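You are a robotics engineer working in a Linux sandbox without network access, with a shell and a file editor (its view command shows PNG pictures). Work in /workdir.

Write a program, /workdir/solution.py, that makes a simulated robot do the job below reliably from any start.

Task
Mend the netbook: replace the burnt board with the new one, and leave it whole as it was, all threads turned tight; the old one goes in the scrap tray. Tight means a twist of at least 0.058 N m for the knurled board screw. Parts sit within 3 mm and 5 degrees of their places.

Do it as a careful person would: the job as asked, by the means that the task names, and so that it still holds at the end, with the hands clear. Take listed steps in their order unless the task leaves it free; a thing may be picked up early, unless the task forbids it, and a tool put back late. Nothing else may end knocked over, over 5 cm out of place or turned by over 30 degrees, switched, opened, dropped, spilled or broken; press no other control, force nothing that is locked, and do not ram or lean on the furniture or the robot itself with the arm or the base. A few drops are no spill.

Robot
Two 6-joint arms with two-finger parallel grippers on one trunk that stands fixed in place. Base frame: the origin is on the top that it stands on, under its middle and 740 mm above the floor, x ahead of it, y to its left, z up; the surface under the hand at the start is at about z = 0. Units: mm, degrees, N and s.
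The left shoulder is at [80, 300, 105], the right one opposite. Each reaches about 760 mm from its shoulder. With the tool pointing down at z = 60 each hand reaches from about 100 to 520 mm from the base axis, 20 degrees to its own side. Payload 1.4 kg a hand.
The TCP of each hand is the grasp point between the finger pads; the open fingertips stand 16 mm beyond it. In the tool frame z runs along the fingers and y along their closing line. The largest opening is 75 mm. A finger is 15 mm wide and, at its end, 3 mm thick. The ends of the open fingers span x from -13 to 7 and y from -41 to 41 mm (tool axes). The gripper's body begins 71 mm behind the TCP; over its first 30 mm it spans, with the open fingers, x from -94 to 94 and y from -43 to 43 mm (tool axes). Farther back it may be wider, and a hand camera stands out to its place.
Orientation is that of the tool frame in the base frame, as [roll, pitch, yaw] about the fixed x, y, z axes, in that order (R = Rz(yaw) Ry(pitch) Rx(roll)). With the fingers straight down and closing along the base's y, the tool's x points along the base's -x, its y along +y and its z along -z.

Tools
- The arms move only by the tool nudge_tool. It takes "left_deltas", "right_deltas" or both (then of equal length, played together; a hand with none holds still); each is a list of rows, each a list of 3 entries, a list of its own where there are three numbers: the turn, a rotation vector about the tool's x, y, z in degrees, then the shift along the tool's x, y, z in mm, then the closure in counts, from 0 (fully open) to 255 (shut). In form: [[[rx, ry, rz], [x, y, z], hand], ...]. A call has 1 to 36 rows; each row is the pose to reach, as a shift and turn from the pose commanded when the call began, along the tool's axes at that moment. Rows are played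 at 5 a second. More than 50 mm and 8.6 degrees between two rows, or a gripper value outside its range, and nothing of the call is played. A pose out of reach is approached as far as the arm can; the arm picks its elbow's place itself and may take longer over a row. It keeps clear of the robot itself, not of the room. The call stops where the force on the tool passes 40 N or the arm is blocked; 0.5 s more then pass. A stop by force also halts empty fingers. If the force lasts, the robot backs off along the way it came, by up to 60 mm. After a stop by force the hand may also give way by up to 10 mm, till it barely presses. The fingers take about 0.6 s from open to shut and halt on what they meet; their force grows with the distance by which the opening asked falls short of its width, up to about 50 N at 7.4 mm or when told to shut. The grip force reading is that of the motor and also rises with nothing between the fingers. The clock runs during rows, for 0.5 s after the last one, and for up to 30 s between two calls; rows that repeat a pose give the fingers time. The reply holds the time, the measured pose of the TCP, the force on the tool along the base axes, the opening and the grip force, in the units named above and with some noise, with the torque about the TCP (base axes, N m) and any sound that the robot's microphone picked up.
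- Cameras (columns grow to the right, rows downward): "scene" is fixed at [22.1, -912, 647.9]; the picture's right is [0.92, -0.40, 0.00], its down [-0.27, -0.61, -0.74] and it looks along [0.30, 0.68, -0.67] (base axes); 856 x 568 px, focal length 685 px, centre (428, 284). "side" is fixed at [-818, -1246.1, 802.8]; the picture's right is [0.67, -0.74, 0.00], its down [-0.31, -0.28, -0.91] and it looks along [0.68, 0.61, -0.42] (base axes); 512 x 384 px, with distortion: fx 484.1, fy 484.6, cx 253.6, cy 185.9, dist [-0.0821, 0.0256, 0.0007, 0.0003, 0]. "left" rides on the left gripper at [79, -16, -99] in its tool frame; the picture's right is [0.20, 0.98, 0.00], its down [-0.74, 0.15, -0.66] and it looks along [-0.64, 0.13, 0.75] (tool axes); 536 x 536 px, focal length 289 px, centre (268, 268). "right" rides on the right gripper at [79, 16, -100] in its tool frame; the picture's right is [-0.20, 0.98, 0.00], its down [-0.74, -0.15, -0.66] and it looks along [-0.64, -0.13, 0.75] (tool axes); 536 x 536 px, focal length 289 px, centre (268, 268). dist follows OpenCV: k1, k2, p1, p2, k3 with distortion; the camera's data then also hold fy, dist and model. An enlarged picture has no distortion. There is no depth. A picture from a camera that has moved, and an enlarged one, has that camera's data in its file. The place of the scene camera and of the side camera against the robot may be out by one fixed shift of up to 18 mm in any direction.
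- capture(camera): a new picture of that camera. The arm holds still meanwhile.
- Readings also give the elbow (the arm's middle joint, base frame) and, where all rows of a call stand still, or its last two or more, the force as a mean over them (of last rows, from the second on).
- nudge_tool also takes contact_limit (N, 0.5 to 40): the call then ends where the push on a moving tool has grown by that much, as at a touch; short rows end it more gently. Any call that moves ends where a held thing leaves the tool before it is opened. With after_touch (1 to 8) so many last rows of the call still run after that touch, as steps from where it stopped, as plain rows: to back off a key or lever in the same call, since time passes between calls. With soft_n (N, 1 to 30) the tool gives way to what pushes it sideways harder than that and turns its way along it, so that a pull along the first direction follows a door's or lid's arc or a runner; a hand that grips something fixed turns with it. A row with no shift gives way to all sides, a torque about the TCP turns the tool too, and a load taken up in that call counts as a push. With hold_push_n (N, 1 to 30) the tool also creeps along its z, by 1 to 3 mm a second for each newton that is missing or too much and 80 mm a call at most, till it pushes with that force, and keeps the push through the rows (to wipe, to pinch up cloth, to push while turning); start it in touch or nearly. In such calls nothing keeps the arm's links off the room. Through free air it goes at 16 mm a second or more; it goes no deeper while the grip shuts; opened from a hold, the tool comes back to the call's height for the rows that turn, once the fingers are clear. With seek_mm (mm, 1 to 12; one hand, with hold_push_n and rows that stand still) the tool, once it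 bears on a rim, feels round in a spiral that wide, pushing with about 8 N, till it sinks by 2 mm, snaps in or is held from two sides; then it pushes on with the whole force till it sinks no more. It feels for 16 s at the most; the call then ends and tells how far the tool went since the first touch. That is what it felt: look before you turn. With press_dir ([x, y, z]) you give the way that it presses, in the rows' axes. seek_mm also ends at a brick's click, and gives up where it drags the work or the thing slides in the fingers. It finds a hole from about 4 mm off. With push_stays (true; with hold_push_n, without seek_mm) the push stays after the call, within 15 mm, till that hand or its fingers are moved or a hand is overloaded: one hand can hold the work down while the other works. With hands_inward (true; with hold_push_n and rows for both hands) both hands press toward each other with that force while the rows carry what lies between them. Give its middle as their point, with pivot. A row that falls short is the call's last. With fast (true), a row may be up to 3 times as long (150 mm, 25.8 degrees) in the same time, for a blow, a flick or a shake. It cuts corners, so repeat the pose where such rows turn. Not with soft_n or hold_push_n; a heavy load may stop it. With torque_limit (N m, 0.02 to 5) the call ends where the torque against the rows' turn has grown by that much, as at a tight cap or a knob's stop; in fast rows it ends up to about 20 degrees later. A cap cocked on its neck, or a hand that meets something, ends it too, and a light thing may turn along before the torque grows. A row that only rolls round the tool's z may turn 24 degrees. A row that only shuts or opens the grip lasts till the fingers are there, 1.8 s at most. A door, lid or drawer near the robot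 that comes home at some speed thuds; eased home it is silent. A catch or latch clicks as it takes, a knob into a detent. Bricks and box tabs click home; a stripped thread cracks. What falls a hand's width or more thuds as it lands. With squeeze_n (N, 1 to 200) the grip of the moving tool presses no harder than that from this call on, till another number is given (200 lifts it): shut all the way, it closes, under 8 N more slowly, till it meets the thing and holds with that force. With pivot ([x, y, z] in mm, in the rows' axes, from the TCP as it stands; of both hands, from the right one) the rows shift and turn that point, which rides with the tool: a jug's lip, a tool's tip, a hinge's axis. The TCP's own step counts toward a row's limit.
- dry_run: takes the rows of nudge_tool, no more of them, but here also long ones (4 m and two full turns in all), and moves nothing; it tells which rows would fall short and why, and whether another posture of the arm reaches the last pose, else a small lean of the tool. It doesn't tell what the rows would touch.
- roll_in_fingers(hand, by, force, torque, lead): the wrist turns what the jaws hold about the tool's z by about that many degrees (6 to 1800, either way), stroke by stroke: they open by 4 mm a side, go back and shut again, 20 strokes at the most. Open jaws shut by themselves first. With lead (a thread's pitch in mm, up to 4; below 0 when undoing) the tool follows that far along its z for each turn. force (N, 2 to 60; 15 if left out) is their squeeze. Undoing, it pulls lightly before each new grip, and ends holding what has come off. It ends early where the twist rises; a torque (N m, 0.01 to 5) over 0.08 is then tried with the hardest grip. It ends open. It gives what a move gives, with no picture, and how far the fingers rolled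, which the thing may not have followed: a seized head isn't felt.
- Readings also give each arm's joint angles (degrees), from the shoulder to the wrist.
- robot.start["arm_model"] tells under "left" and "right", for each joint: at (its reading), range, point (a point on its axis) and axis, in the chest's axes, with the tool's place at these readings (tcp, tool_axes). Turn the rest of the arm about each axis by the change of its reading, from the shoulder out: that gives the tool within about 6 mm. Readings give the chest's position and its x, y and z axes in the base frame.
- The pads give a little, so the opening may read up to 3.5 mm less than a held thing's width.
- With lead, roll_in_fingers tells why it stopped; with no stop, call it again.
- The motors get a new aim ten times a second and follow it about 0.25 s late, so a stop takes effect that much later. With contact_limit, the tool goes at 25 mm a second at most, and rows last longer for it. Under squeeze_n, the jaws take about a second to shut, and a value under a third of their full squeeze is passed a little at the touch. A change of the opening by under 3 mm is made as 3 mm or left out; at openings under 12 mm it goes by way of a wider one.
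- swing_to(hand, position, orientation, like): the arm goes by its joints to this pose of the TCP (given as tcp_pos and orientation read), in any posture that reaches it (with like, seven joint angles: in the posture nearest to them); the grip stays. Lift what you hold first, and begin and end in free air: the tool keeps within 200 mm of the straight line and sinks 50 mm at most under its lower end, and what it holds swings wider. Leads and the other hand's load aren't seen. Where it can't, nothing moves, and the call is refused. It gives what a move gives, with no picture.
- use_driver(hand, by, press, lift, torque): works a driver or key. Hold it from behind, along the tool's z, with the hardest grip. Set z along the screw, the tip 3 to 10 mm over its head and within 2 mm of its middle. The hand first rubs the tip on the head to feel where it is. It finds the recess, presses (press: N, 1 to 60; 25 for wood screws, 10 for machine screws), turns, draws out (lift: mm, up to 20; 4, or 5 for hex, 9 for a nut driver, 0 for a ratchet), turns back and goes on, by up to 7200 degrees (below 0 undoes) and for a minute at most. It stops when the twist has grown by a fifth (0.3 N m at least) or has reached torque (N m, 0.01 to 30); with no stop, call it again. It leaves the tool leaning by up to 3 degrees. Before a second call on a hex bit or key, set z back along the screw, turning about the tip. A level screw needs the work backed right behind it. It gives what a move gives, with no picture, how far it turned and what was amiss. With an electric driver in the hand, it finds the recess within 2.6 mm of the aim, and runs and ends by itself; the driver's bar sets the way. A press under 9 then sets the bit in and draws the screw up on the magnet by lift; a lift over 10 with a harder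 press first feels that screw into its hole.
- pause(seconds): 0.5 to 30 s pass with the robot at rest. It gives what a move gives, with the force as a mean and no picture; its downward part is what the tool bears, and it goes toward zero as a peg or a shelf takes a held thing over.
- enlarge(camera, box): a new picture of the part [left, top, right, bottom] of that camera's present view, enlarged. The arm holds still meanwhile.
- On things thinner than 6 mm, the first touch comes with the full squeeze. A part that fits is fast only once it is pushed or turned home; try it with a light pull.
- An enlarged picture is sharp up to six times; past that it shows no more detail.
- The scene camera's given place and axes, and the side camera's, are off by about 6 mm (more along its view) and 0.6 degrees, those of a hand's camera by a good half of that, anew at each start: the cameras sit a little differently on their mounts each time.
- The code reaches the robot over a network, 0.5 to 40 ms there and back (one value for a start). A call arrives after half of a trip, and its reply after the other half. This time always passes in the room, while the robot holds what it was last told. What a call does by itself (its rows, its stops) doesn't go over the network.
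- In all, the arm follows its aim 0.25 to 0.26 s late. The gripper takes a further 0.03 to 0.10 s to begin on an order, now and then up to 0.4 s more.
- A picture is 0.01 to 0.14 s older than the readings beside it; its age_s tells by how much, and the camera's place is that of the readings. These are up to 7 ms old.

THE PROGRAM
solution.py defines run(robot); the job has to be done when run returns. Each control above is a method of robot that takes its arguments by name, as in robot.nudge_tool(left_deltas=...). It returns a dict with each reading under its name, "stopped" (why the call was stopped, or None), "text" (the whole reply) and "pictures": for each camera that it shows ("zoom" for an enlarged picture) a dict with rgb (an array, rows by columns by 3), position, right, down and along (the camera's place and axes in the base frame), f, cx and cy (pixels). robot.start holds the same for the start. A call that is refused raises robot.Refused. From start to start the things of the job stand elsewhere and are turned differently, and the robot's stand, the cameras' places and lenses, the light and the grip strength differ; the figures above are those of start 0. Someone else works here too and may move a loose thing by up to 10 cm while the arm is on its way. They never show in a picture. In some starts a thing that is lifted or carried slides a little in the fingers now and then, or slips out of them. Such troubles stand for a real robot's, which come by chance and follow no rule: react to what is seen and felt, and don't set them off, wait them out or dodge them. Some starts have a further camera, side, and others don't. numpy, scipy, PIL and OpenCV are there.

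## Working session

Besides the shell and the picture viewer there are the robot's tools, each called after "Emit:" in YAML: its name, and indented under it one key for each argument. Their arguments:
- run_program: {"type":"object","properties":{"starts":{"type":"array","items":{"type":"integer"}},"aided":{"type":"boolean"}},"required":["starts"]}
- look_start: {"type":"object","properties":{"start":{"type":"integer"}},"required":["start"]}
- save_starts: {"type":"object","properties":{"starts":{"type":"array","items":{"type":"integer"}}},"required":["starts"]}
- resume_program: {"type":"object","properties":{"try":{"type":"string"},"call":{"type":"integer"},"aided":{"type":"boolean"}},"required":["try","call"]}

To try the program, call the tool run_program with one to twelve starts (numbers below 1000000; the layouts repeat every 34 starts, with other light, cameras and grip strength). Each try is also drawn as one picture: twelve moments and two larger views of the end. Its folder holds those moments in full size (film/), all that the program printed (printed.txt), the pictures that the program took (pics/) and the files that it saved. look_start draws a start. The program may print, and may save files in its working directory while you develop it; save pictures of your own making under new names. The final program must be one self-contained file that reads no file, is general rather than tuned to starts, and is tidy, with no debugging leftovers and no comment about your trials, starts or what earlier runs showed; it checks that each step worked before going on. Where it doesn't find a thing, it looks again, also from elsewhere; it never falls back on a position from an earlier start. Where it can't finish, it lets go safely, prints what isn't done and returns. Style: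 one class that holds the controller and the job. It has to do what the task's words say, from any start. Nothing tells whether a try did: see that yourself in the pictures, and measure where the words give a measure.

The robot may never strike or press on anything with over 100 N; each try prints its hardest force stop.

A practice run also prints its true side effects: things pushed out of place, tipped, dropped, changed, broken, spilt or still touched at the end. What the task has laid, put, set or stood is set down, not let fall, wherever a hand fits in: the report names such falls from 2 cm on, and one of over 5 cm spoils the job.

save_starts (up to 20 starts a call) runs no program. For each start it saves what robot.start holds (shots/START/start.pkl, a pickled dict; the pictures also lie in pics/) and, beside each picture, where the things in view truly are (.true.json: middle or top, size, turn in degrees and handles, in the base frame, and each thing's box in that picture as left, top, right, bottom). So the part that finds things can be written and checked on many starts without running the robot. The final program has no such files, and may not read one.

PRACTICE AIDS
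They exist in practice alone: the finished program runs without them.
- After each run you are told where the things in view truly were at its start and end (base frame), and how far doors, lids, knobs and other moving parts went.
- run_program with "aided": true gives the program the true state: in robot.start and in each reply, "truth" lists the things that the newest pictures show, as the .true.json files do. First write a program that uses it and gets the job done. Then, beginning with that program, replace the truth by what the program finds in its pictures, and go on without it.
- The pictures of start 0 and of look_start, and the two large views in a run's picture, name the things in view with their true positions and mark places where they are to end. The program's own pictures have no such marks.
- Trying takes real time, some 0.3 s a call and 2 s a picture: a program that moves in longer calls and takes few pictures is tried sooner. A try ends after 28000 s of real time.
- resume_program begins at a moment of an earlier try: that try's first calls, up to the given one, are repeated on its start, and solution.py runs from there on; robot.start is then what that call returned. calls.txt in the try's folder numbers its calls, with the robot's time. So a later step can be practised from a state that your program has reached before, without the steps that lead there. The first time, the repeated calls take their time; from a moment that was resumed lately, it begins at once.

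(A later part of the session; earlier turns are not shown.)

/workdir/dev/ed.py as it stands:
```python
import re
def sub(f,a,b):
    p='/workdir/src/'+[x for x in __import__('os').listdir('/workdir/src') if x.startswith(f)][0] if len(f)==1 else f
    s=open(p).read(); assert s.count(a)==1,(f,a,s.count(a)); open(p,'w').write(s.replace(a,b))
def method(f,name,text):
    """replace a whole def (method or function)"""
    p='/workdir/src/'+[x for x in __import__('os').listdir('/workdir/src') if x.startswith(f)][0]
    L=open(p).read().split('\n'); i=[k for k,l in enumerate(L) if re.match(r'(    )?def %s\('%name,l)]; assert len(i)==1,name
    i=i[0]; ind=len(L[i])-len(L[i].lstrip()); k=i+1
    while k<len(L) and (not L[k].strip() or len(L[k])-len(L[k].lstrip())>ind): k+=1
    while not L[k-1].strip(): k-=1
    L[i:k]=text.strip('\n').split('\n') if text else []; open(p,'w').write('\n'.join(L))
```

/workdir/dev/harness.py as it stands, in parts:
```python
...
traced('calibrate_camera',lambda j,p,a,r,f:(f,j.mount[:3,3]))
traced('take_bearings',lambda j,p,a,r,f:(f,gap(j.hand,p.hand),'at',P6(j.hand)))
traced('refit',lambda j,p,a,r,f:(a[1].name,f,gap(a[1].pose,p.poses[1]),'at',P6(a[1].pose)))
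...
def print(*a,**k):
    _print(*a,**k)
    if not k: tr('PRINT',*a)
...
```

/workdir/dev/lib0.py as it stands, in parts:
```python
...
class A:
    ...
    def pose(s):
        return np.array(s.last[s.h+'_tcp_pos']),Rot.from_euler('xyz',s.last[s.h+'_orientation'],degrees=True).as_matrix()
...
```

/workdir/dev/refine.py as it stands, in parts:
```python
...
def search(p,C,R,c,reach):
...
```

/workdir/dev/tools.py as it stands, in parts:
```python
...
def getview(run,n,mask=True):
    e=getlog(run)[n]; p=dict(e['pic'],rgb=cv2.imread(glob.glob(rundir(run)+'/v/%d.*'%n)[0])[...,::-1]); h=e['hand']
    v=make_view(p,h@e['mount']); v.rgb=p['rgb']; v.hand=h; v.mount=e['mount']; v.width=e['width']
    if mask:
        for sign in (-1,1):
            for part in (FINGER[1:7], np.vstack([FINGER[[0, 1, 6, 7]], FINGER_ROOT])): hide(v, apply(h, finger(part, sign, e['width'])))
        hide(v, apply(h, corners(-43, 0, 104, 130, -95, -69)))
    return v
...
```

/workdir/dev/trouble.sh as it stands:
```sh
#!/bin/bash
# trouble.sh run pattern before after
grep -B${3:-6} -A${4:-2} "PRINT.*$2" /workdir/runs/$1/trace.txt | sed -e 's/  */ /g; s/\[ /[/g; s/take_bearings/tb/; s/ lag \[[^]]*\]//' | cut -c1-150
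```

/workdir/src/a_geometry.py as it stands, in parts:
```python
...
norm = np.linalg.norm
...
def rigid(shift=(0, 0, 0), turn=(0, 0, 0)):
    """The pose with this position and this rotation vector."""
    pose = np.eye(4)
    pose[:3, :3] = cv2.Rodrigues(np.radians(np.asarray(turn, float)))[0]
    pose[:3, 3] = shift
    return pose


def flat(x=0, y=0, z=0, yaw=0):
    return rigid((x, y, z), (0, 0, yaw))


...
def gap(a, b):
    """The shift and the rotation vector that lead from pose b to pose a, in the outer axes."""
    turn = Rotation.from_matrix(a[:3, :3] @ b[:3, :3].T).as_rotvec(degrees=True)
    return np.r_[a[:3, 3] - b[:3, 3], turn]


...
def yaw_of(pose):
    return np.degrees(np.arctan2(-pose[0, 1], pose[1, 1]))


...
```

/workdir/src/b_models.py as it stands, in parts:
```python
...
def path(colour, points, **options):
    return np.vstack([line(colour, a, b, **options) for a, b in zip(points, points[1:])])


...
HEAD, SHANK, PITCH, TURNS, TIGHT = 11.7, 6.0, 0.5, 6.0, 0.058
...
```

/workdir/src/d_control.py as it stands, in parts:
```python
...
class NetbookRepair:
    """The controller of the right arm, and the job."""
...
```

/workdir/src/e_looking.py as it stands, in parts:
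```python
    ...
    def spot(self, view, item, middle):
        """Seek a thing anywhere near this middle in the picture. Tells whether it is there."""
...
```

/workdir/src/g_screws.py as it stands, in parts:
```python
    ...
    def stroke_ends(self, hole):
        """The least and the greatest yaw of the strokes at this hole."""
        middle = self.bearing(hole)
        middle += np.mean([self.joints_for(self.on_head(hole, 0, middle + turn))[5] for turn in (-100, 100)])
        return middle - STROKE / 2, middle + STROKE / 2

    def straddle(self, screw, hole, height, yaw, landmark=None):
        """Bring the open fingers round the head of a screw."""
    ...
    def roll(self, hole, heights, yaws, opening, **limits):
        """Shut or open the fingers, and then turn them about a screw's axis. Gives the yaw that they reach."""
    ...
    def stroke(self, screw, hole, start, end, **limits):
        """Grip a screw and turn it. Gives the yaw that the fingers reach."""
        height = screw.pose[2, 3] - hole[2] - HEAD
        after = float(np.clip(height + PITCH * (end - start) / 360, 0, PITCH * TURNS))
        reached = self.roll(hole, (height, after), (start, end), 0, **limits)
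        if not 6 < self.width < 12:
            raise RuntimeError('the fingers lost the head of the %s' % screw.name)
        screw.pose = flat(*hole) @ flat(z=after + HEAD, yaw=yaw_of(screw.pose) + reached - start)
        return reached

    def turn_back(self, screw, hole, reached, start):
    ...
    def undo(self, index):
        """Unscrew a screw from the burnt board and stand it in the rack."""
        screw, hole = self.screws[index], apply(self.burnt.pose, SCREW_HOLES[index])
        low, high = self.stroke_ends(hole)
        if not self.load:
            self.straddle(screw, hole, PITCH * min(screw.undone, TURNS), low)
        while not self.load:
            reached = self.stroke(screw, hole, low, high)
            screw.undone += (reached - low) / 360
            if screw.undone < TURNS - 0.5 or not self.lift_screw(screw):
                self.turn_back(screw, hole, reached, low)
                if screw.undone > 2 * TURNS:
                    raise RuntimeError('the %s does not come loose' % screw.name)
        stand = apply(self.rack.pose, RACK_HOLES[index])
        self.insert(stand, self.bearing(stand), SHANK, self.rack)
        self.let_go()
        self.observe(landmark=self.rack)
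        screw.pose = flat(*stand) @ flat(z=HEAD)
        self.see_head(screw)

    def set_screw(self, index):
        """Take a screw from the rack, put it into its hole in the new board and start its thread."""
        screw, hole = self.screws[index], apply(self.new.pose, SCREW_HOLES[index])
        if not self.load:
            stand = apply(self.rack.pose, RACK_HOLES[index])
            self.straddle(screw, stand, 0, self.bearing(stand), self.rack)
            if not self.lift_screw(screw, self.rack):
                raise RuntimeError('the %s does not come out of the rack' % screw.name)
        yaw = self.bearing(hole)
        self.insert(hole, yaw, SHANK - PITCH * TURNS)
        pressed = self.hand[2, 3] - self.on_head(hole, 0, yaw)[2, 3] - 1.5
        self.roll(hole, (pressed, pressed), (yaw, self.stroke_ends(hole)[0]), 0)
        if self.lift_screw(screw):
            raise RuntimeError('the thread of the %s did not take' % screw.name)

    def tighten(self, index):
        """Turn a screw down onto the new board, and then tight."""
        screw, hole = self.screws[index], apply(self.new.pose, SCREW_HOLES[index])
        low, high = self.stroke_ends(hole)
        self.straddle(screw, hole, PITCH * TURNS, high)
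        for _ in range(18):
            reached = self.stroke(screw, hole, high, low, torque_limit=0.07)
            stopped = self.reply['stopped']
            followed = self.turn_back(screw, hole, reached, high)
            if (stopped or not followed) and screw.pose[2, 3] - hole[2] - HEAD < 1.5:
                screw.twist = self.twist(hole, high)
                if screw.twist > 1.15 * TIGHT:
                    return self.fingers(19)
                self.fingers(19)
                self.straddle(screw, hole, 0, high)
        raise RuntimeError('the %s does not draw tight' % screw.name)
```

Emit:
resume_program:
  try: "026_start174"
  call: 289

```text
start 174: the program ran to its end; ended at 984 s after 613 calls; force stops 0; side effects: none; picture: runs/027_start174/film.png
truly, at the start (base frame, mm): new board middle [433.0, 35.0, 16.0], turned -104.0 degrees; knurled board screw middle [403.0, -167.0, 19.0], turned -90.0 degrees; knurled board screw middle [336.0, -167.0, 19.0], turned -90.0 degrees; knurled board screw middle [336.0, -272.0, 19.0], turned -90.0 degrees; netbook cooler middle [382.0, -303.0, 20.0], turned -90.0 degrees; netbook battery middle [289.0, -257.0, 18.0], turned -90.0 degrees; burnt board middle [366.0, -219.0, 21.0], turned -90.0 degrees; scrap top [321.0, -513.0, 4.0], turned -95.0 degrees; red power plug middle [292.0, 223.0, 6.0], turned 180.0 degrees; yellow network plug middle [327.0, 167.0, 7.0], turned 180.0 degrees; netbook leaflet middle [598.0, -269.0, 133.0], turned -88.0 degrees; wiring chart middle [603.0, 375.0, 133.0], turned -90.0 degrees; black power plug middle [222.0, 218.0, 6.0], turned 180.0 degrees; green data plug middle [257.0, 163.0, 5.0], turned 180.0 degrees; scrap tray middle [321.0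, -513.0, 13.0], turned -95.0 degrees; blue data plug middle [187.0, 173.0, 5.0], turned 180.0 degrees
truly, at the end (base frame, mm): new board middle [366.0, -219.0, 21.0], turned -90.0 degrees; knurled board screw middle [403.0, -168.0, 19.0], turned 39.0 degrees; knurled board screw middle [336.0, -168.0, 19.0], turned 45.0 degrees; knurled board screw middle [336.0, -271.0, 19.0], turned -168.0 degrees; netbook cooler middle [219.0, -19.0, 8.0], turned -87.0 degrees; netbook battery middle [2.0, -598.0, 8.0], turned 180.0 degrees; burnt board middle [321.0, -513.0, 10.0], turned -95.0 degrees; scrap top [321.0, -513.0, 4.0], turned -95.0 degrees; red power plug middle [292.0, 223.0, 6.0], turned 180.0 degrees; yellow network plug middle [327.0, 167.0, 7.0], turned 180.0 degrees; wiring chart middle [603.0, 375.0, 133.0], turned -90.0 degrees; black power plug middle [222.0, 218.0, 6.0], turned 180.0 degrees; green data plug middle [257.0, 163.0, 5.0], turned 180.0 degrees; scrap tray middle [321.0, -513.0, 13.0], turned -95.0 degrees; netbook leaflet middle [598.0, -269.0, 133.0], turned -88.0 degrees; foam pad middle [408.0, -25.0, 5.0], turned -78.0 degrees
real time 721 cpu 30
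```

```bash
cd /workdir; f() { sed -e 's/  */ /g; s/\[ /[/g; s/take_bearings/tb/; s/ lag \[[^]]*\]//; s/56.1.00 //g' | cut -c1-150; }; grep -B9 "lift_screw" runs/027_start174/trace.txt | grep -v " take_bear\|line_up" | f | head -20; echo; sed -n '/==== setting screw 3/,$p' runs/027_start174/trace.txt | grep -v "take_bear\|line_up" | f | tail -62
```

```text
336 roll [4.08 -5.69 33.83 0.33 -105.13] 18.9 0.1 F [2.6, -0.3, 1.6] Mz 0.04 t 405.0
338 see_head 17/0.30 [-0.35 0.15 0.53 0. -0. -1.85] at [4.65 -3.85 31.22 0. -6.15] grip 
339 roll [3.73 -4.32 34.03 0.28 118.97] 8.0 52.4 F [2.5, 1.3, 2.7] Mz -0.08 t 409.2
340 hold screw 3 8.0 53.1
342 see_head [0.11 -0.14 -0.12 -0. -0. 1. ] at [5.11 -4.14 31.18 0. -140.61] grip [2.11 0.11 2.76]
345 see_head [-0.01 0. 0.01 0. -0. 0.11] at [5.08 -3.77 32.19 0.34 -140.33] grip [2.1 0.12 2.75]
347 lift_screw False
--
352 see_head [0.17 -0.11 0.23 0. -0. 1.63] at [5.17 -4.11 31.53 0. -139.98] grip 
353 roll [5.01 -6.82 35.93 0.6 118.87] 8.2 53.0 F [0.5, 1.3, 3.5] Mz -0.03 t 421.0
354 hold screw 3 8.2 53.1
356 see_head [0.42 0.17 0.03 -0. -0. 0.12] at [5.42 -3.83 31.33 0. 84.57] grip [-0.08 0.07 5.16]
362 see_head [-0.01 -0. -0. 0. -0. 0.04] at [5.39 -2.2 38.9 0.4 84.68] grip [-0.08 0.08 5.16]
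363 lift_screw True
--
491 see_head [0.09 -0.24 -1.02 -0. 0. 36.26] at [-40.2 234.1 22.68 0. 36.26] grip 
496 see_head [-0.02 0.04 0.08 -0. -0. 0.07] at [-40.22 234.13 22.76 0. 36.32] grip 
497 hold screw 1 8.2 41.4
499 see_head [1.03 -0.19 0.52 -0. -0. -0.34] at [-39.19 233.94 23.28 0. 35.99] grip [0.18 -0.21 4.39]
505 see_head [0. -0.01 -0. -0. 0. -0.1 ] at [-38.06 235.86 31. 0.23 35.89] grip [0.19 -0.22 4.4 ]

790 see_head [-0. 0. -0. -0. 0. -0.05] at [6.63 -2.1 48.7 0.35 -27.63] grip [1.54 0.02 6.27]
800 press (3, 11.0) calls 4 [0.05 0.37 -4.44] F [2.1, 0.5, 6.6] over 1.9 False
802 see_head [0. 0. 0. 0. -0. -0.05] at [6.02 0.37 34.09 0.17 -28.94] grip [1.54 0.02 6.27]
817 press (3, 9.8) calls 4 [-0.2 0.36 -6.64] F [4.6, 0.1, 6.6] over 0.6 False
819 see_head [-0.02 -0. -0.01 0. 0. -0.46] at [5.18 -4.12 31.04 0.35 -29.28] grip [1.56 0.02 6.29]
820 roll [5.91 -5.72 37.33 0.46 -103.41] 8.2 41.4 F [1.7, -2.4, 7.6] Mz 0.1 t 866.2
821 hold screw 3 8.2 41.9
823 see_head [-1.09 -0.06 0.4 0. 0.01 -0.49] at [5.18 -4.15 31.45 0.7 -139.51] grip [2.01 0.1 5.73]
827 see_head [-0. -0.01 0.01 -0. 0. -0.14] at [5.27 -4.51 32.52 0.49 -139.83] grip [2. 0.1 5.73]
829 lift_screw False
829 ## checkpoint after setting screw 3 t 870.7
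829 ==== tightening screw 3
831 travel [4.8 -3.94 55.54 0. 120.92] miss [-0.35 2.24 -0.14] F [-0.3, -1.7, 1.8]
834 see_head [-0.01 0.05 0.72 -0. 0. 40.77] at [5.15 -4.49 31.86 0. 40.77] grip 
841 see_head [0. -0.01 -0.1 -0. -0. -0.07] at [5.15 -4.5 31.76 0. 40.69] grip 
842 roll [5.63 -3.62 34.6 0.9 -102.98] 8.2 53.1 F [3.5, -0.3, -0.8] Mz 0.07 t 890.4
843 roll [5.22 -4.62 36.37 0.14 120.93] 19.1 0.0 F [3.1, 2.3, 0.2] Mz -0.07 t 893.3
845 see_head [0.05 0.06 0.56 -0. -0. 0.98] at [5.21 -4.49 31.7 0. 177.78] grip 
846 roll [6.24 -3.67 36.16 1.14 -103.3 ] 8.2 53.2 F [0.3, 2.5, -0.3] Mz 0.03 t 898.8
847 roll [5.47 -5.95 35.61 0.3 120.87] 19.1 0.1 F [4.5, 1.9, 0.7] Mz -0.04 t 901.5
853 see_head [0.02 0.01 0.05 -0. 0. -0.13] at [5.18 -4.53 31.19 0. -46.56] grip 
854 roll [5.95 -3.44 35.62 0.78 -103. ] 8.2 52.3 F [6.1, -0.1, -0.1] Mz 0.04 t 909.1
855 roll [5.33 -5.17 35.88 0.39 121.02] 19.1 0.1 F [-2.7, 0.4, -1.3] Mz -0.05 t 912.0
857 see_head [-0.58 -0.19 -0.04 -0. -0. -0.62] at [4.58 -4.74 30.83 0. 88.9 ] grip 
858 roll [6.27 -3.14 34.82 1.03 -103.03] 8.2 53.4 F [-0.1, -0.5, -0.6] Mz 0.1 t 917.4
859 roll [5.39 -5.53 33.84 0.29 120.81] 19.1 0.0 F [4.4, 1.6, -0.1] Mz -0.05 t 920.1
863 see_head [0.08 0.03 0.03 -0. -0. 2.26] at [5.24 -4.52 30.55 0. -132.79] grip 
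864 roll [5.88 -4. 34.43 0.72 -103.16] 8.0 53.2 F [2.0, 1.4, -0.4] Mz 0.02 t 926.7
865 roll [4.93 -6.36 33.45 0.51 121.07] 18.9 0.0 F [3.5, 1.7, 0.3] Mz -0.07 t 930.0
867 see_head [-0.04 -0.01 -0.01 -0. -0. -1.36] at [5.12 -4.56 30.23 0. 1.77] grip 
868 roll [6.59 -2.49 33.56 1.09 -102.7 ] 8.2 52.5 F [5.2, 1.7, -0.7] Mz 0.01 t 935.8
869 roll [5.22 -5.46 34.42 0.55 120.95] 19.1 0.1 F [2.4, 1.5, 1.2] Mz -0.04 t 938.8
871 see_head [-0.23 -0.07 0.15 -0. -0. 0.7 ] at [4.93 -4.61 30.06 0. 138.85] grip 
872 roll [6.78 -1.9 34.28 1.34 -102.73] 8.4 53.6 F [4.6, 1.0, -0.3] Mz 0.04 t 945.7
873 roll [5.79 -5.85 32.86 0.38 121.12] 19.3 0.2 F [4.3, 1.8, 0.2] Mz -0.1 t 948.7
877 see_head [0.08 0.02 -0.05 -0. -0. -1.63] at [5.24 -4.52 29.7 0. -86.43] grip 
878 roll [5.86 -3.58 33.88 0.89 -103.21] 8.2 53.1 F [4.4, 0.3, -0.1] Mz 0.07 t 955.8
879 roll [6.9 -5.88 33.79 0.38 120.93] 19.1 0.1 F [1.9, 0.9, -0.8] Mz -0.03 t 958.7
883 see_head [0.01 0. -0.02 -0. -0. 0.08] at [5.17 -4.54 29.36 0. 49.53] grip 
884 roll [5.66 -4.39 33.29 0.48 -103.01] 8.0 52.9 F [2.7, -0.1, 1.4] Mz 0.06 t 966.2
885 roll [5.47 -4.42 33.16 0.48 121.1 ] 18.9 0.1 F [0.6, 0.4, 0.0] Mz -0.04 t 969.1
887 see_head [-0.26 -0.09 -0.08 -0. -0. -2.12] at [4.9 -4.64 28.97 0. -176.51] grip 
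888 !! None stopped in row 6 (right hand): the torque grew by the amount asked; the commanded pose is now the measured one
888 ?? ['stopped in row 6 (right hand): the torque grew by the amount asked; the commanded pose is now the measured one']
888 roll [3.77 -3.64 32.78 0.63 57.89] 8.2 52.7 F [4.2, 1.8, 1.6] Mz -0.05 t 972.3
889 roll [3.81 -4.42 32.26 0.31 120.82] 19.1 0.0 F [-1.3, 0.4, -0.9] Mz -0.03 t 973.8
891 see_head [-0.22 -0.07 0. -0. 0. 0.69] at [4.94 -4.61 28.66 0. 121.16] grip 
892 roll [3.49 -4.06 33.02 0.06 115.47] 19.1 0.1 F [-4.5, -1.2, -1.8] Mz 0.07 t 975.1
893 roll [5.59 -4.5 33.71 0.07 109.45] 19.1 0.0 F [-4.3, -1.3, -0.5] Mz 0.01 t 976.0
894 roll [5.88 -3.69 33.23 0.06 103.53] 19.1 0.1 F [-2.9, -0.6, -0.7] Mz 0.03 t 976.9
895 roll [5.65 -3.79 32.55 0.1 97.52] 19.1 0.0 F [-2.6, -1.5, 0.7] Mz 0.04 t 977.8
896 roll [5.89 -4.36 31.92 0.06 91.49] 19.1 0.1 F [-2.7, -0.4, -0.1] Mz 0.04 t 978.8
897 roll [6.36 -4.18 32.46 0.04 85.68] 19.1 0.0 F [-2.3, 0.0, -0.5] Mz 0.08 t 979.7
898 roll [4.31 -4.11 32.1 0.31 79.97] 8.0 52.9 F [-4.5, -1.0, -0.4] Mz 0.14 t 980.8
899 roll [3.96 -4.18 31.97 0.21 74.25] 8.0 53.3 F [-4.7, 1.0, 1.9] Mz 0.15 t 981.7
900 roll [4.03 -3.85 32.23 0.57 68.27] 8.0 53.0 F [-5.7, -2.2, 0.2] Mz 0.13 t 982.6
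901 roll [4.06 -3.57 32.22 0.54 62.07] 8.0 53.1 F [-5.3, -1.3, -0.5] Mz 0.15 t 983.6
901 twist 0.0975 calls 10
902 tighten twist 0.0975
902 ## checkpoint after tightening screw 3 t 984.5
902 ## checkpoint end t 984.5
902 PRINT real time 721 cpu 30
```

```bash
cd /workdir; cat > dev/past.py <<'E'
import re,glob,sys,numpy as np
np.set_printoptions(precision=2,suppress=True,linewidth=200)
R=[];C=[]
for d in sorted(glob.glob('/workdir/runs/%s_*'%sys.argv[1])):
    for part in open(d+'/trace.txt').read().split('==== '):
        if part.startswith('setting'):
            H=[float(l.split('at [')[1].split(']')[0].split()[4]) for l in part.split(' roll ')[0].split('\n') if 'see_head' in l and 'at [' in l]; y0=H[-1]
        if not part.startswith('tightening') or 'tighten twist' not in part: continue
        L=part.split('\n'); H=[(i,float(l.split('at [')[1].split(']')[0].split()[4])) for i,l in enumerate(L) if 'see_head' in l and 'at [' in l]
        rolls=[(float(re.search(r'roll \[(.*?)\]',l)[1].split()[4]),float(l.split('Mz ')[1].split()[0])) for l in L[H[-1][0]:] if ' roll ' in l]
        a=(y0-H[-1][1]+20)%90-20; idle=np.mean([m for _,m in rolls[:6]])
        R.append((a,a+rolls[5][0]-rolls[-1][0],float(part.split('tighten twist ')[1].split()[0]),part.count('!!'),part.count(' twist ')-1))
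        C+=[(a+rolls[5][0]-y,m-idle) for y,m in rolls[6:]]
R=np.array(R);C=np.array(C); print(len(R)); print(np.percentile(R,[0,5,25,50,75,95,100],axis=0).T)
for lo in range(10,90,8):
    k=(C[:,0]>=lo)&(C[:,0]<lo+8)
    if k.any(): print(lo,k.sum(),C[k,1].mean().round(3),C[k,1].std().round(3))
E
python3 dev/past.py '02[2356]'
```

```text
104
[[-17.44  25.56  31.7   34.39  36.76  43.86  50.52]
 [ 51.31  53.28  55.77  59.05  62.33  70.32  80.23]
 [  0.08   0.1    0.1    0.11   0.13   0.15   0.16]
 [  1.     1.     1.     1.     1.     2.     3.  ]
 [  1.     1.     1.     1.     1.     2.     2.  ]]
10 3 0.032 0.012
18 3 0.042 0.012
26 7 0.065 0.038
34 89 0.081 0.036
42 135 0.106 0.036
50 136 0.123 0.04
58 70 0.139 0.042
66 13 0.134 0.042
74 2 0.138 0.002
```

```bash
cd /workdir; cat > /tmp/e.py <<'E'
exec(open('/workdir/dev/ed.py').read())
sub('g',"""        screw.pose = flat(*hole) @ flat(z=after + HEAD, yaw=yaw_of(screw.pose) + reached - start)
        return reached""","""        screw.pose = flat(*hole) @ flat(z=after + HEAD, yaw=yaw_of(screw.pose) + reached - start)
        screw.undone += (reached - start) / 360
        return reached""")
sub('g',"            screw.undone += (reached - low) / 360\n","")
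sub('g',"""        self.roll(hole, (pressed, pressed), (yaw, self.stroke_ends(hole)[0]), 0)
""","""        screw.undone = TURNS + (self.roll(hole, (pressed, pressed), (yaw, self.stroke_ends(hole)[0]), 0) - yaw) / 360
""")
sub('g',"and screw.pose[2, 3] - hole[2] - HEAD < 1.5:","and screw.undone < 0.1:")
sub('g',"self.straddle(screw, hole, PITCH * TURNS, high)","self.straddle(screw, hole, PITCH * max(screw.undone, 0), high)")
E
python3 /tmp/e.py; cat src/g_screws.py | sed -n 20,110p; for r in 026_start190 026_start171 026_start184 026_start197; do dev/trouble.sh $r slipped 5 5 | grep -v "??\|!!"; done
```

```text
        """The tool's pose for gripping a screw whose head stands this high over its hole."""
        return pinch(hole[0], hole[1], hole[2] + max(2.3, height + 1.5), yaw)

    def stroke_ends(self, hole):
        """The least and the greatest yaw of the strokes at this hole."""
        middle = self.bearing(hole)
        middle += np.mean([self.joints_for(self.on_head(hole, 0, middle + turn))[5] for turn in (-100, 100)])
        return middle - STROKE / 2, middle + STROKE / 2

    def straddle(self, screw, hole, height, yaw, landmark=None):
        """Bring the open fingers round the head of a screw."""
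        self.travel(raised(self.on_head(hole, height, yaw), 20))
        self.fingers(19)
        self.line_up(lambda: raised(self.on_head(hole, height, yaw), 16), 1.8, landmark=landmark, radius=5)
        screw.pose = flat(*hole) @ flat(z=height + HEAD)
        self.see_head(screw)
        height = screw.pose[2, 3] - hole[2] - HEAD
        self.move(self.on_head(hole, height, yaw), 5)
        self.line_up(lambda: self.on_head(hole, height, yaw), 0.7, landmark=landmark, radius=5)
        self.see_head(screw)

    def roll(self, hole, heights, yaws, opening, **limits):
        """Shut or open the fingers, and then turn them about a screw's axis. Gives the yaw that they reach."""
        count = int(abs(yaws[1] - yaws[0]) / (23 if opening else 16)) + 2
        rows = [self.aim_for(self.on_head(hole, height, yaw))
                for height, yaw in np.linspace((heights[0], yaws[0]), (heights[1], yaws[1]), count)[1:]]
        self.opening = opening
        self.send([self.command] + rows, fast=True, squeeze_n=55, **limits)
        return np.mean(yaws) + wrap(yaw_of(self.hand) - np.mean(yaws))

    def stroke(self, screw, hole, start, end, **limits):
        """Grip a screw and turn it. Gives the yaw that the fingers reach."""
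        height = screw.pose[2, 3] - hole[2] - HEAD
        after = float(np.clip(height + PITCH * (end - start) / 360, 0, PITCH * TURNS))
        reached = self.roll(hole, (height, after), (start, end), 0, **limits)
        if not 6 < self.width < 12:
            raise RuntimeError('the fingers lost the head of the %s' % screw.name)
        screw.pose = flat(*hole) @ flat(z=after + HEAD, yaw=yaw_of(screw.pose) + reached - start)
        screw.undone += (reached - start) / 360
        return reached

    def turn_back(self, screw, hole, reached, start):
        """Let go of a screw and turn the fingers back. Tells whether it had followed them in the stroke."""
        height = screw.pose[2, 3] - hole[2] - HEAD
        self.roll(hole, (height, height), (reached, start), 19)
        self.line_up(lambda: self.on_head(hole, height, start), 1.5, radius=0)
        return abs(self.see_head(screw)) < 20

    def twist(self, hole, yaw):
        """Turn a seated screw on in small steps until it is well tight. Gives the twist beyond the wrist's friction."""
        idle, turning = [], []
        for step in range(26):
            self.roll(hole, (0, 0), (yaw - 6 * step, yaw - 6 * step - 6), 19 if step < 6 else 0)
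            (idle if step < 6 else turning).append(self.reply['right_moment'][2])
            if len(turning) >= 4 and np.mean(turning[-4:]) - np.mean(idle) > 1.6 * TIGHT:
                break
        return np.mean(turning[-max(4, len(turning) // 2):]) - np.mean(idle)

    def lift_screw(self, screw, landmark=None):
        """Grip the screw between the fingers and pull lightly. Tells whether it came out."""
        self.hold(screw, 10, 45)
        pose = screw.pose
        self.observe(landmark=landmark)
        screw.pose = pose
        self.see_head(screw)
        start = self.hand
        for _ in range(5):
            self.send([raised(self.command, 2)])
            if self.upthrust < -9:
                break
        self.see_head(screw)
        if screw.pose[2, 3] - pose[2, 3] < 4:
            self.move(start)
            self.load, screw.pose = None, pose
            self.fingers(19)
            return False
        self.move(raised(start, 20), 5)
        return True

    def insert(self, hole, yaw, depth, landmark=None):
        """Put the shank of the screw in the fingers this deep into a hole.

        A first touch beside the hole gives its height, and so how far along the line of sight it truly is.
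        """
        screw, aim = self.load, hole

        def above(height, shift):
            upright = flat(*aim, yaw) @ flat(*shift, height + SHANK + HEAD)
            return upright @ flat(yaw=-yaw_of(inv(self.grip))) @ inv(self.grip)

        def touch(height, shift, tolerance):
76 tb 576/0.79 [-0.18 -0.06 -0.26 0.03 0.02 0.09] at [-55.51 7.57 45.76 0.34 -90.13]
77 free_place [-328.31 -317.71 0. 0. -99. ] 22.25
78 travel FAILED the battery slipped out of the fingers []
78 PRINT Trouble in taking the battery out: the battery slipped out of the fingers.
80 travel [-230. -316.44 110. 0. -79.28] miss [1.06 0.7 0.29] F [-0.6, 6.3, -2.4]
82 spot battery True 171/0.99 171/0.99 51/0.30>60/0.35 [-198.65 -291.77 6.48 1.1 -73.83]
83 travel [-200.31 -291.81 61.08 1.1 -163.83] miss [0.08 -1.23 0.29] F [0.2, 2.7, 0.0]
84 refit battery 171/0.99 [-0.05 -1.32 -0.16 0.92 -0.69 -0.08] at [-198.7 -293.09 6.32 0.79 -73.92]
86 refit battery 172/1.00 [0.16 0.1 -0.35 -0.15 -0.01 0.01] at [-198.55 -292.99 5.97 0.85 -73.91]
--
95 free_place [-134.05 258.9 0. 0. 168. ] 22.712212
96 travel FAILED the battery slipped out of the fingers []
96 PRINT Trouble in taking the battery out: the battery slipped out of the fingers.
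98 travel [-150.67 -284.82 110. 0. -62.09] miss [-1.56 0.38 -0.04] F [-1.6, 2.3, -0.8]
100 spot battery True 162/0.94 93/0.54>101/0.59 86/0.50>92/0.53 [-193.82 -297.69 6.4 2.15 -72.64]
101 travel [-195.92 -297.5 60.96 2.15 -162.66] miss [0.21 -0.36 -0.28] F [0.2, -2.2, 1.2]
102 refit battery 172/1.00 [-0.44 -1.81 0.29 0.27 0.19 -0.17] at [-194.26 -299.5 6.69 1.82 -72.82]
104 refit battery 171/0.99 [-0.49 0.17 -0.17 0.38 0.04 -0.05] at [-194.75 -299.33 6.52 1.49 -72.87]
--
491 hold new board 11.5 26.6
493 refit new board 255/0.72 [-0.11 0.42 0.15 0.45 -0.15 -0.05] at [-110.63 -298.28 16.05 0.67 3.07]
494 travel FAILED the new board slipped out of the fingers []
494 PRINT Trouble in fitting the new board: the new board slipped out of the fingers.
496 travel [20.78 -158.83 110. 0. -22.27] miss [-1.2 0.65 0.16] F [-5.2, 0.7, -2.4]
498 spot new board True 42/0.09 138/0.31 300/0.67 [-19.09 -208.16 26.85 0.41 2.25]
499 travel [-10.74 -213.67 110. 0. -33.4 ] miss [-0.11 0.28 0.65] F [2.1, -2.6, 1.8]
500 spot new board True 337/0.75 194/0.49 337/0.75 [-19.12 -208.71 26.84 0.69 2.15]
501 travel [-11.61 -195.9 76.89 0.69 -87.85] miss [0.38 0.08 0.79] F [4.8, -3.2, 1.0]
97 tb 487/0.88 [0.32 0.93 -0.78 0.05 -0.03 0.06] at [47.05 -62.04 42.45 0.5 0.22]
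97 free_place [-164.62 -315.75 0. 0. 12. ] 23.427525
98 travel FAILED the cooler slipped out of the fingers []
98 PRINT Trouble in taking the cooler off: the cooler slipped out of the fingers.
100 travel [36.87 -135.17 110. 0. -20.98] miss [-0.98 -0.67 1.34] F [-3.6, 2.0, -1.2]
102 spot cooler True 204/0.60 193/0.68 202/0.59 [45.42 -71.87 20.94 6.48 2.24]
103 travel [55.33 -73.23 110. 0. -7.78] miss [-1.43 1.26 -0.27] F [0.3, 0.4, 0.1]
104 spot cooler True 156/0.46 203/0.65 312/0.92 [45.33 -71.32 21.28 6.26 2.16]
105 travel [46.82 -69.29 71.28 6.26 2.16] miss [-0.95 -0.63 0.81] F [4.6, -0.4, 0.3]
64 tb 412/0.90 [0.1 -0.23 -0.72 -0.01 0. -0.04] at [46.76 -62.19 41.17 0.48 -0.17]
64 free_place [-80.03 -320.56 0. 0. 3. ] 22.720034
65 travel FAILED the cooler slipped out of the fingers []
65 PRINT Trouble in taking the cooler off: the cooler slipped out of the fingers.
67 travel [-7.29 -250.11 110. 0. -39.93] miss [-0.52 0.56 -0.7 ] F [-3.0, 4.1, -2.0]
69 spot cooler True 119/0.36 188/0.57 123/0.38>188/0.57 [8.29 -175.34 23.2 11.59 4.53]
70 travel [17.18 -179.94 110. 0. -27.37] miss [-0.6 -0.5 0.41] F [6.4, -3.2, 0.8]
71 spot cooler True 125/0.37>193/0.67 140/0.41>299/0.92 298/0.92 [6.31 -172.5 23.18 11.31 5.51]
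72 travel [7.17 -168.87 72.98 11.31 5.51] miss [1.05 -1.59 0.93] F [5.7, -1.9, 0.8]
78 tb 586/0.79 [0.36 0.69 -0.21 -0. 0.08 0.14] at [-54.49 8.21 43.91 0.46 -89.96]
79 free_place [-184.42 -282.61 0. 0. 18. ] 23.0
80 travel FAILED the battery slipped out of the fingers []
80 PRINT Trouble in taking the battery out: the battery slipped out of the fingers.
82 travel [-83.92 -194.95 110. 0. -46.97] miss [-0. 1.35 0.87] F [1.4, -2.2, 1.1]
84 spot battery True 88/0.63 49/0.28>56/0.33 55/0.51>77/0.71 [-65.81 -116.02 20.88 10.53 -6.05]
86 travel [-57.29 -121.26 110. 0. -31.63] miss [0.43 -0.75 0.52] F [4.0, -2.1, 1.4]
87 spot battery True 90/0.52 70/0.41 172/1.00 [-65.13 -116.7 19.88 12.24 -6.32]
89 travel [-69.94 -117.12 74.02 12.24 -95.91] miss [-0.07 0.83 -0.05] F [3.0, -1.5, 0.7]
```

```bash
cd /workdir; cat > dev/events.py <<'E'
import re,glob,sys,numpy as np
np.set_printoptions(precision=0,suppress=True,linewidth=200)
for d in sorted(glob.glob('/workdir/runs/%s_*'%sys.argv[1])):
    last={}; held=None; ev=[]
    for l in open(d+'/trace.txt'):
        m=re.match(r'(\d+) +hold ([a-z ]+?) [\d.]+ ',l)
        if m: held=m[2]
        m=re.match(r'(\d+) +(spot) ([a-z ]+) True .*\[(.*)\]',l) or re.match(r'(\d+) +(refit) ([a-z ]+?) \d.* at \[(.*)\]',l)
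        if 'slipped' in l and 'PRINT' in l: ev.append('%s:OUT %s'%(l.split()[0],held)); last.pop(held,None)
        if m:
            p=np.array(m[4].split(),float)
            if m[2]=='spot' and m[3] in last and np.linalg.norm(p[:2]-last[m[3]][:2])>18: ev.append('%s:moved %s %s->%s'%(m[1],m[3],last[m[3]][[0,1,4]],p[[0,1,4]]))
            if m[2]=='refit':
                g=np.array(re.search(r'\[(.*?)\] at',l)[1].split(),float)
                if m[3]==held and (np.linalg.norm(g[:3])>4.5 or np.linalg.norm(g[3:])>4): ev.append('%s:slide %s %.0fmm %.0fdeg'%(m[1],m[3],np.linalg.norm(g[:3]),np.linalg.norm(g[3:])))
            last[m[3]]=p
        m=re.match(r'(\d+) +see_head .*?\[(.*?)\] at .* grip \[',l)
        if m:
            g=np.array(m[2].split(),float)
            if np.linalg.norm(g[:3])>2.5: ev.append('%s:screw %s'%(m[1],g))
    if ev: print(d[-3:],'; '.join(ev))
E
python3 dev/events.py '02[2356]' | sed 's/  */ /g'
```

```text
105 392:moved new board [ -94. -244. 0.]->[-167. -272. 5.]; 772:slide cooler 8mm 3deg
109 1010:OUT cooler
112 417:moved new board [-279. -280. 91.]->[-346. -209. 85.]
125 763:OUT cooler; 823:slide battery 5mm 2deg
124 373:slide burnt board 6mm 2deg; 403:slide burnt board 1mm 6deg; 876:moved cooler [-254. -95. -164.]->[-257. -2. -170.]
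128 966:moved cooler [-203. -330. -93.]->[-146. -306. -93.]
133 445:slide burnt board 3mm 10deg; 474:slide burnt board 4mm 5deg
139 466:screw [-0. 3. 1. -0. 0. -3.]
144 51:slide new board 6mm 6deg; 446:OUT burnt board; 902:slide cooler 5mm 2deg
158 470:slide burnt board 6mm 1deg
171 98:OUT cooler; 987:slide battery 6mm 2deg
174 64:slide cooler 6mm 1deg
179 66:slide cooler 5mm 1deg; 919:moved battery [-169. -281. 3.]->[-221. -301. 4.]
184 65:OUT cooler
190 78:OUT battery; 96:OUT battery; 494:OUT new board; 914:slide cooler 8mm 5deg
197 80:OUT battery
```

```bash
cd /workdir; cat > dev/tilt.py <<'E'
exec(open('/workdir/dev/tools.py').read()); exec(''.join(open(f).read() for f in sorted(glob.glob('/workdir/src/[d-h]_*.py'))))
import os
rng=np.random.default_rng(1); cases={}
for d in sorted(glob.glob('/workdir/runs/02[56]_*')):
    run=os.path.basename(d); seen=set()
    for l in reversed(open(d+'/trace.txt').readlines()):
        m=re.match(r'(\d+) +spot (battery|cooler|new board) True .*\[(.*)\]',l)
        if m and m[2] not in seen: seen.add(m[2]); p=np.array(m[3].split(),float); cases.setdefault(m[2],[]).append((run,int(m[1]),flat(*p[:3],p[4])))
j=NetbookRepair(SimpleNamespace(start=pickle.load(open('/workdir/shots/0/start.pkl','rb'))))
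for name,C in cases.items():
    item=[p for p in j.parts if p.name==name][0]
    for tilt in (12,20,28,36):
        ok=bad=0; t=time.time()
        for run,n,P in C[::2]:
            v=getview(run,n); a=rng.uniform(0,6.28); T=rigid(P[:3,3]+(0,0,12),(tilt*np.cos(a),tilt*np.sin(a),0))@rigid(-P[:3,3]); v.camera=T@v.camera; item.pose=None
            if j.spot(v,item,P[:2,3],*([True] if len(sys.argv)>1 else [])):
                if norm(gap(item.pose,T@P))<8: ok+=1
                else: bad+=1
        print(name,tilt,ok,bad,len(C[::2]),round(time.time()-t))
E
python3 dev/tilt.py
```

```text
battery 12 10 0 10 9
battery 20 10 0 10 9
battery 28 9 1 10 10
battery 36 5 3 10 11
cooler 12 10 0 10 16
cooler 20 10 0 10 16
cooler 28 10 0 10 15
cooler 36 9 0 10 14
new board 12 10 0 10 13
new board 20 9 0 10 12
new board 28 8 0 10 11
new board 36 1 0 10 10
```

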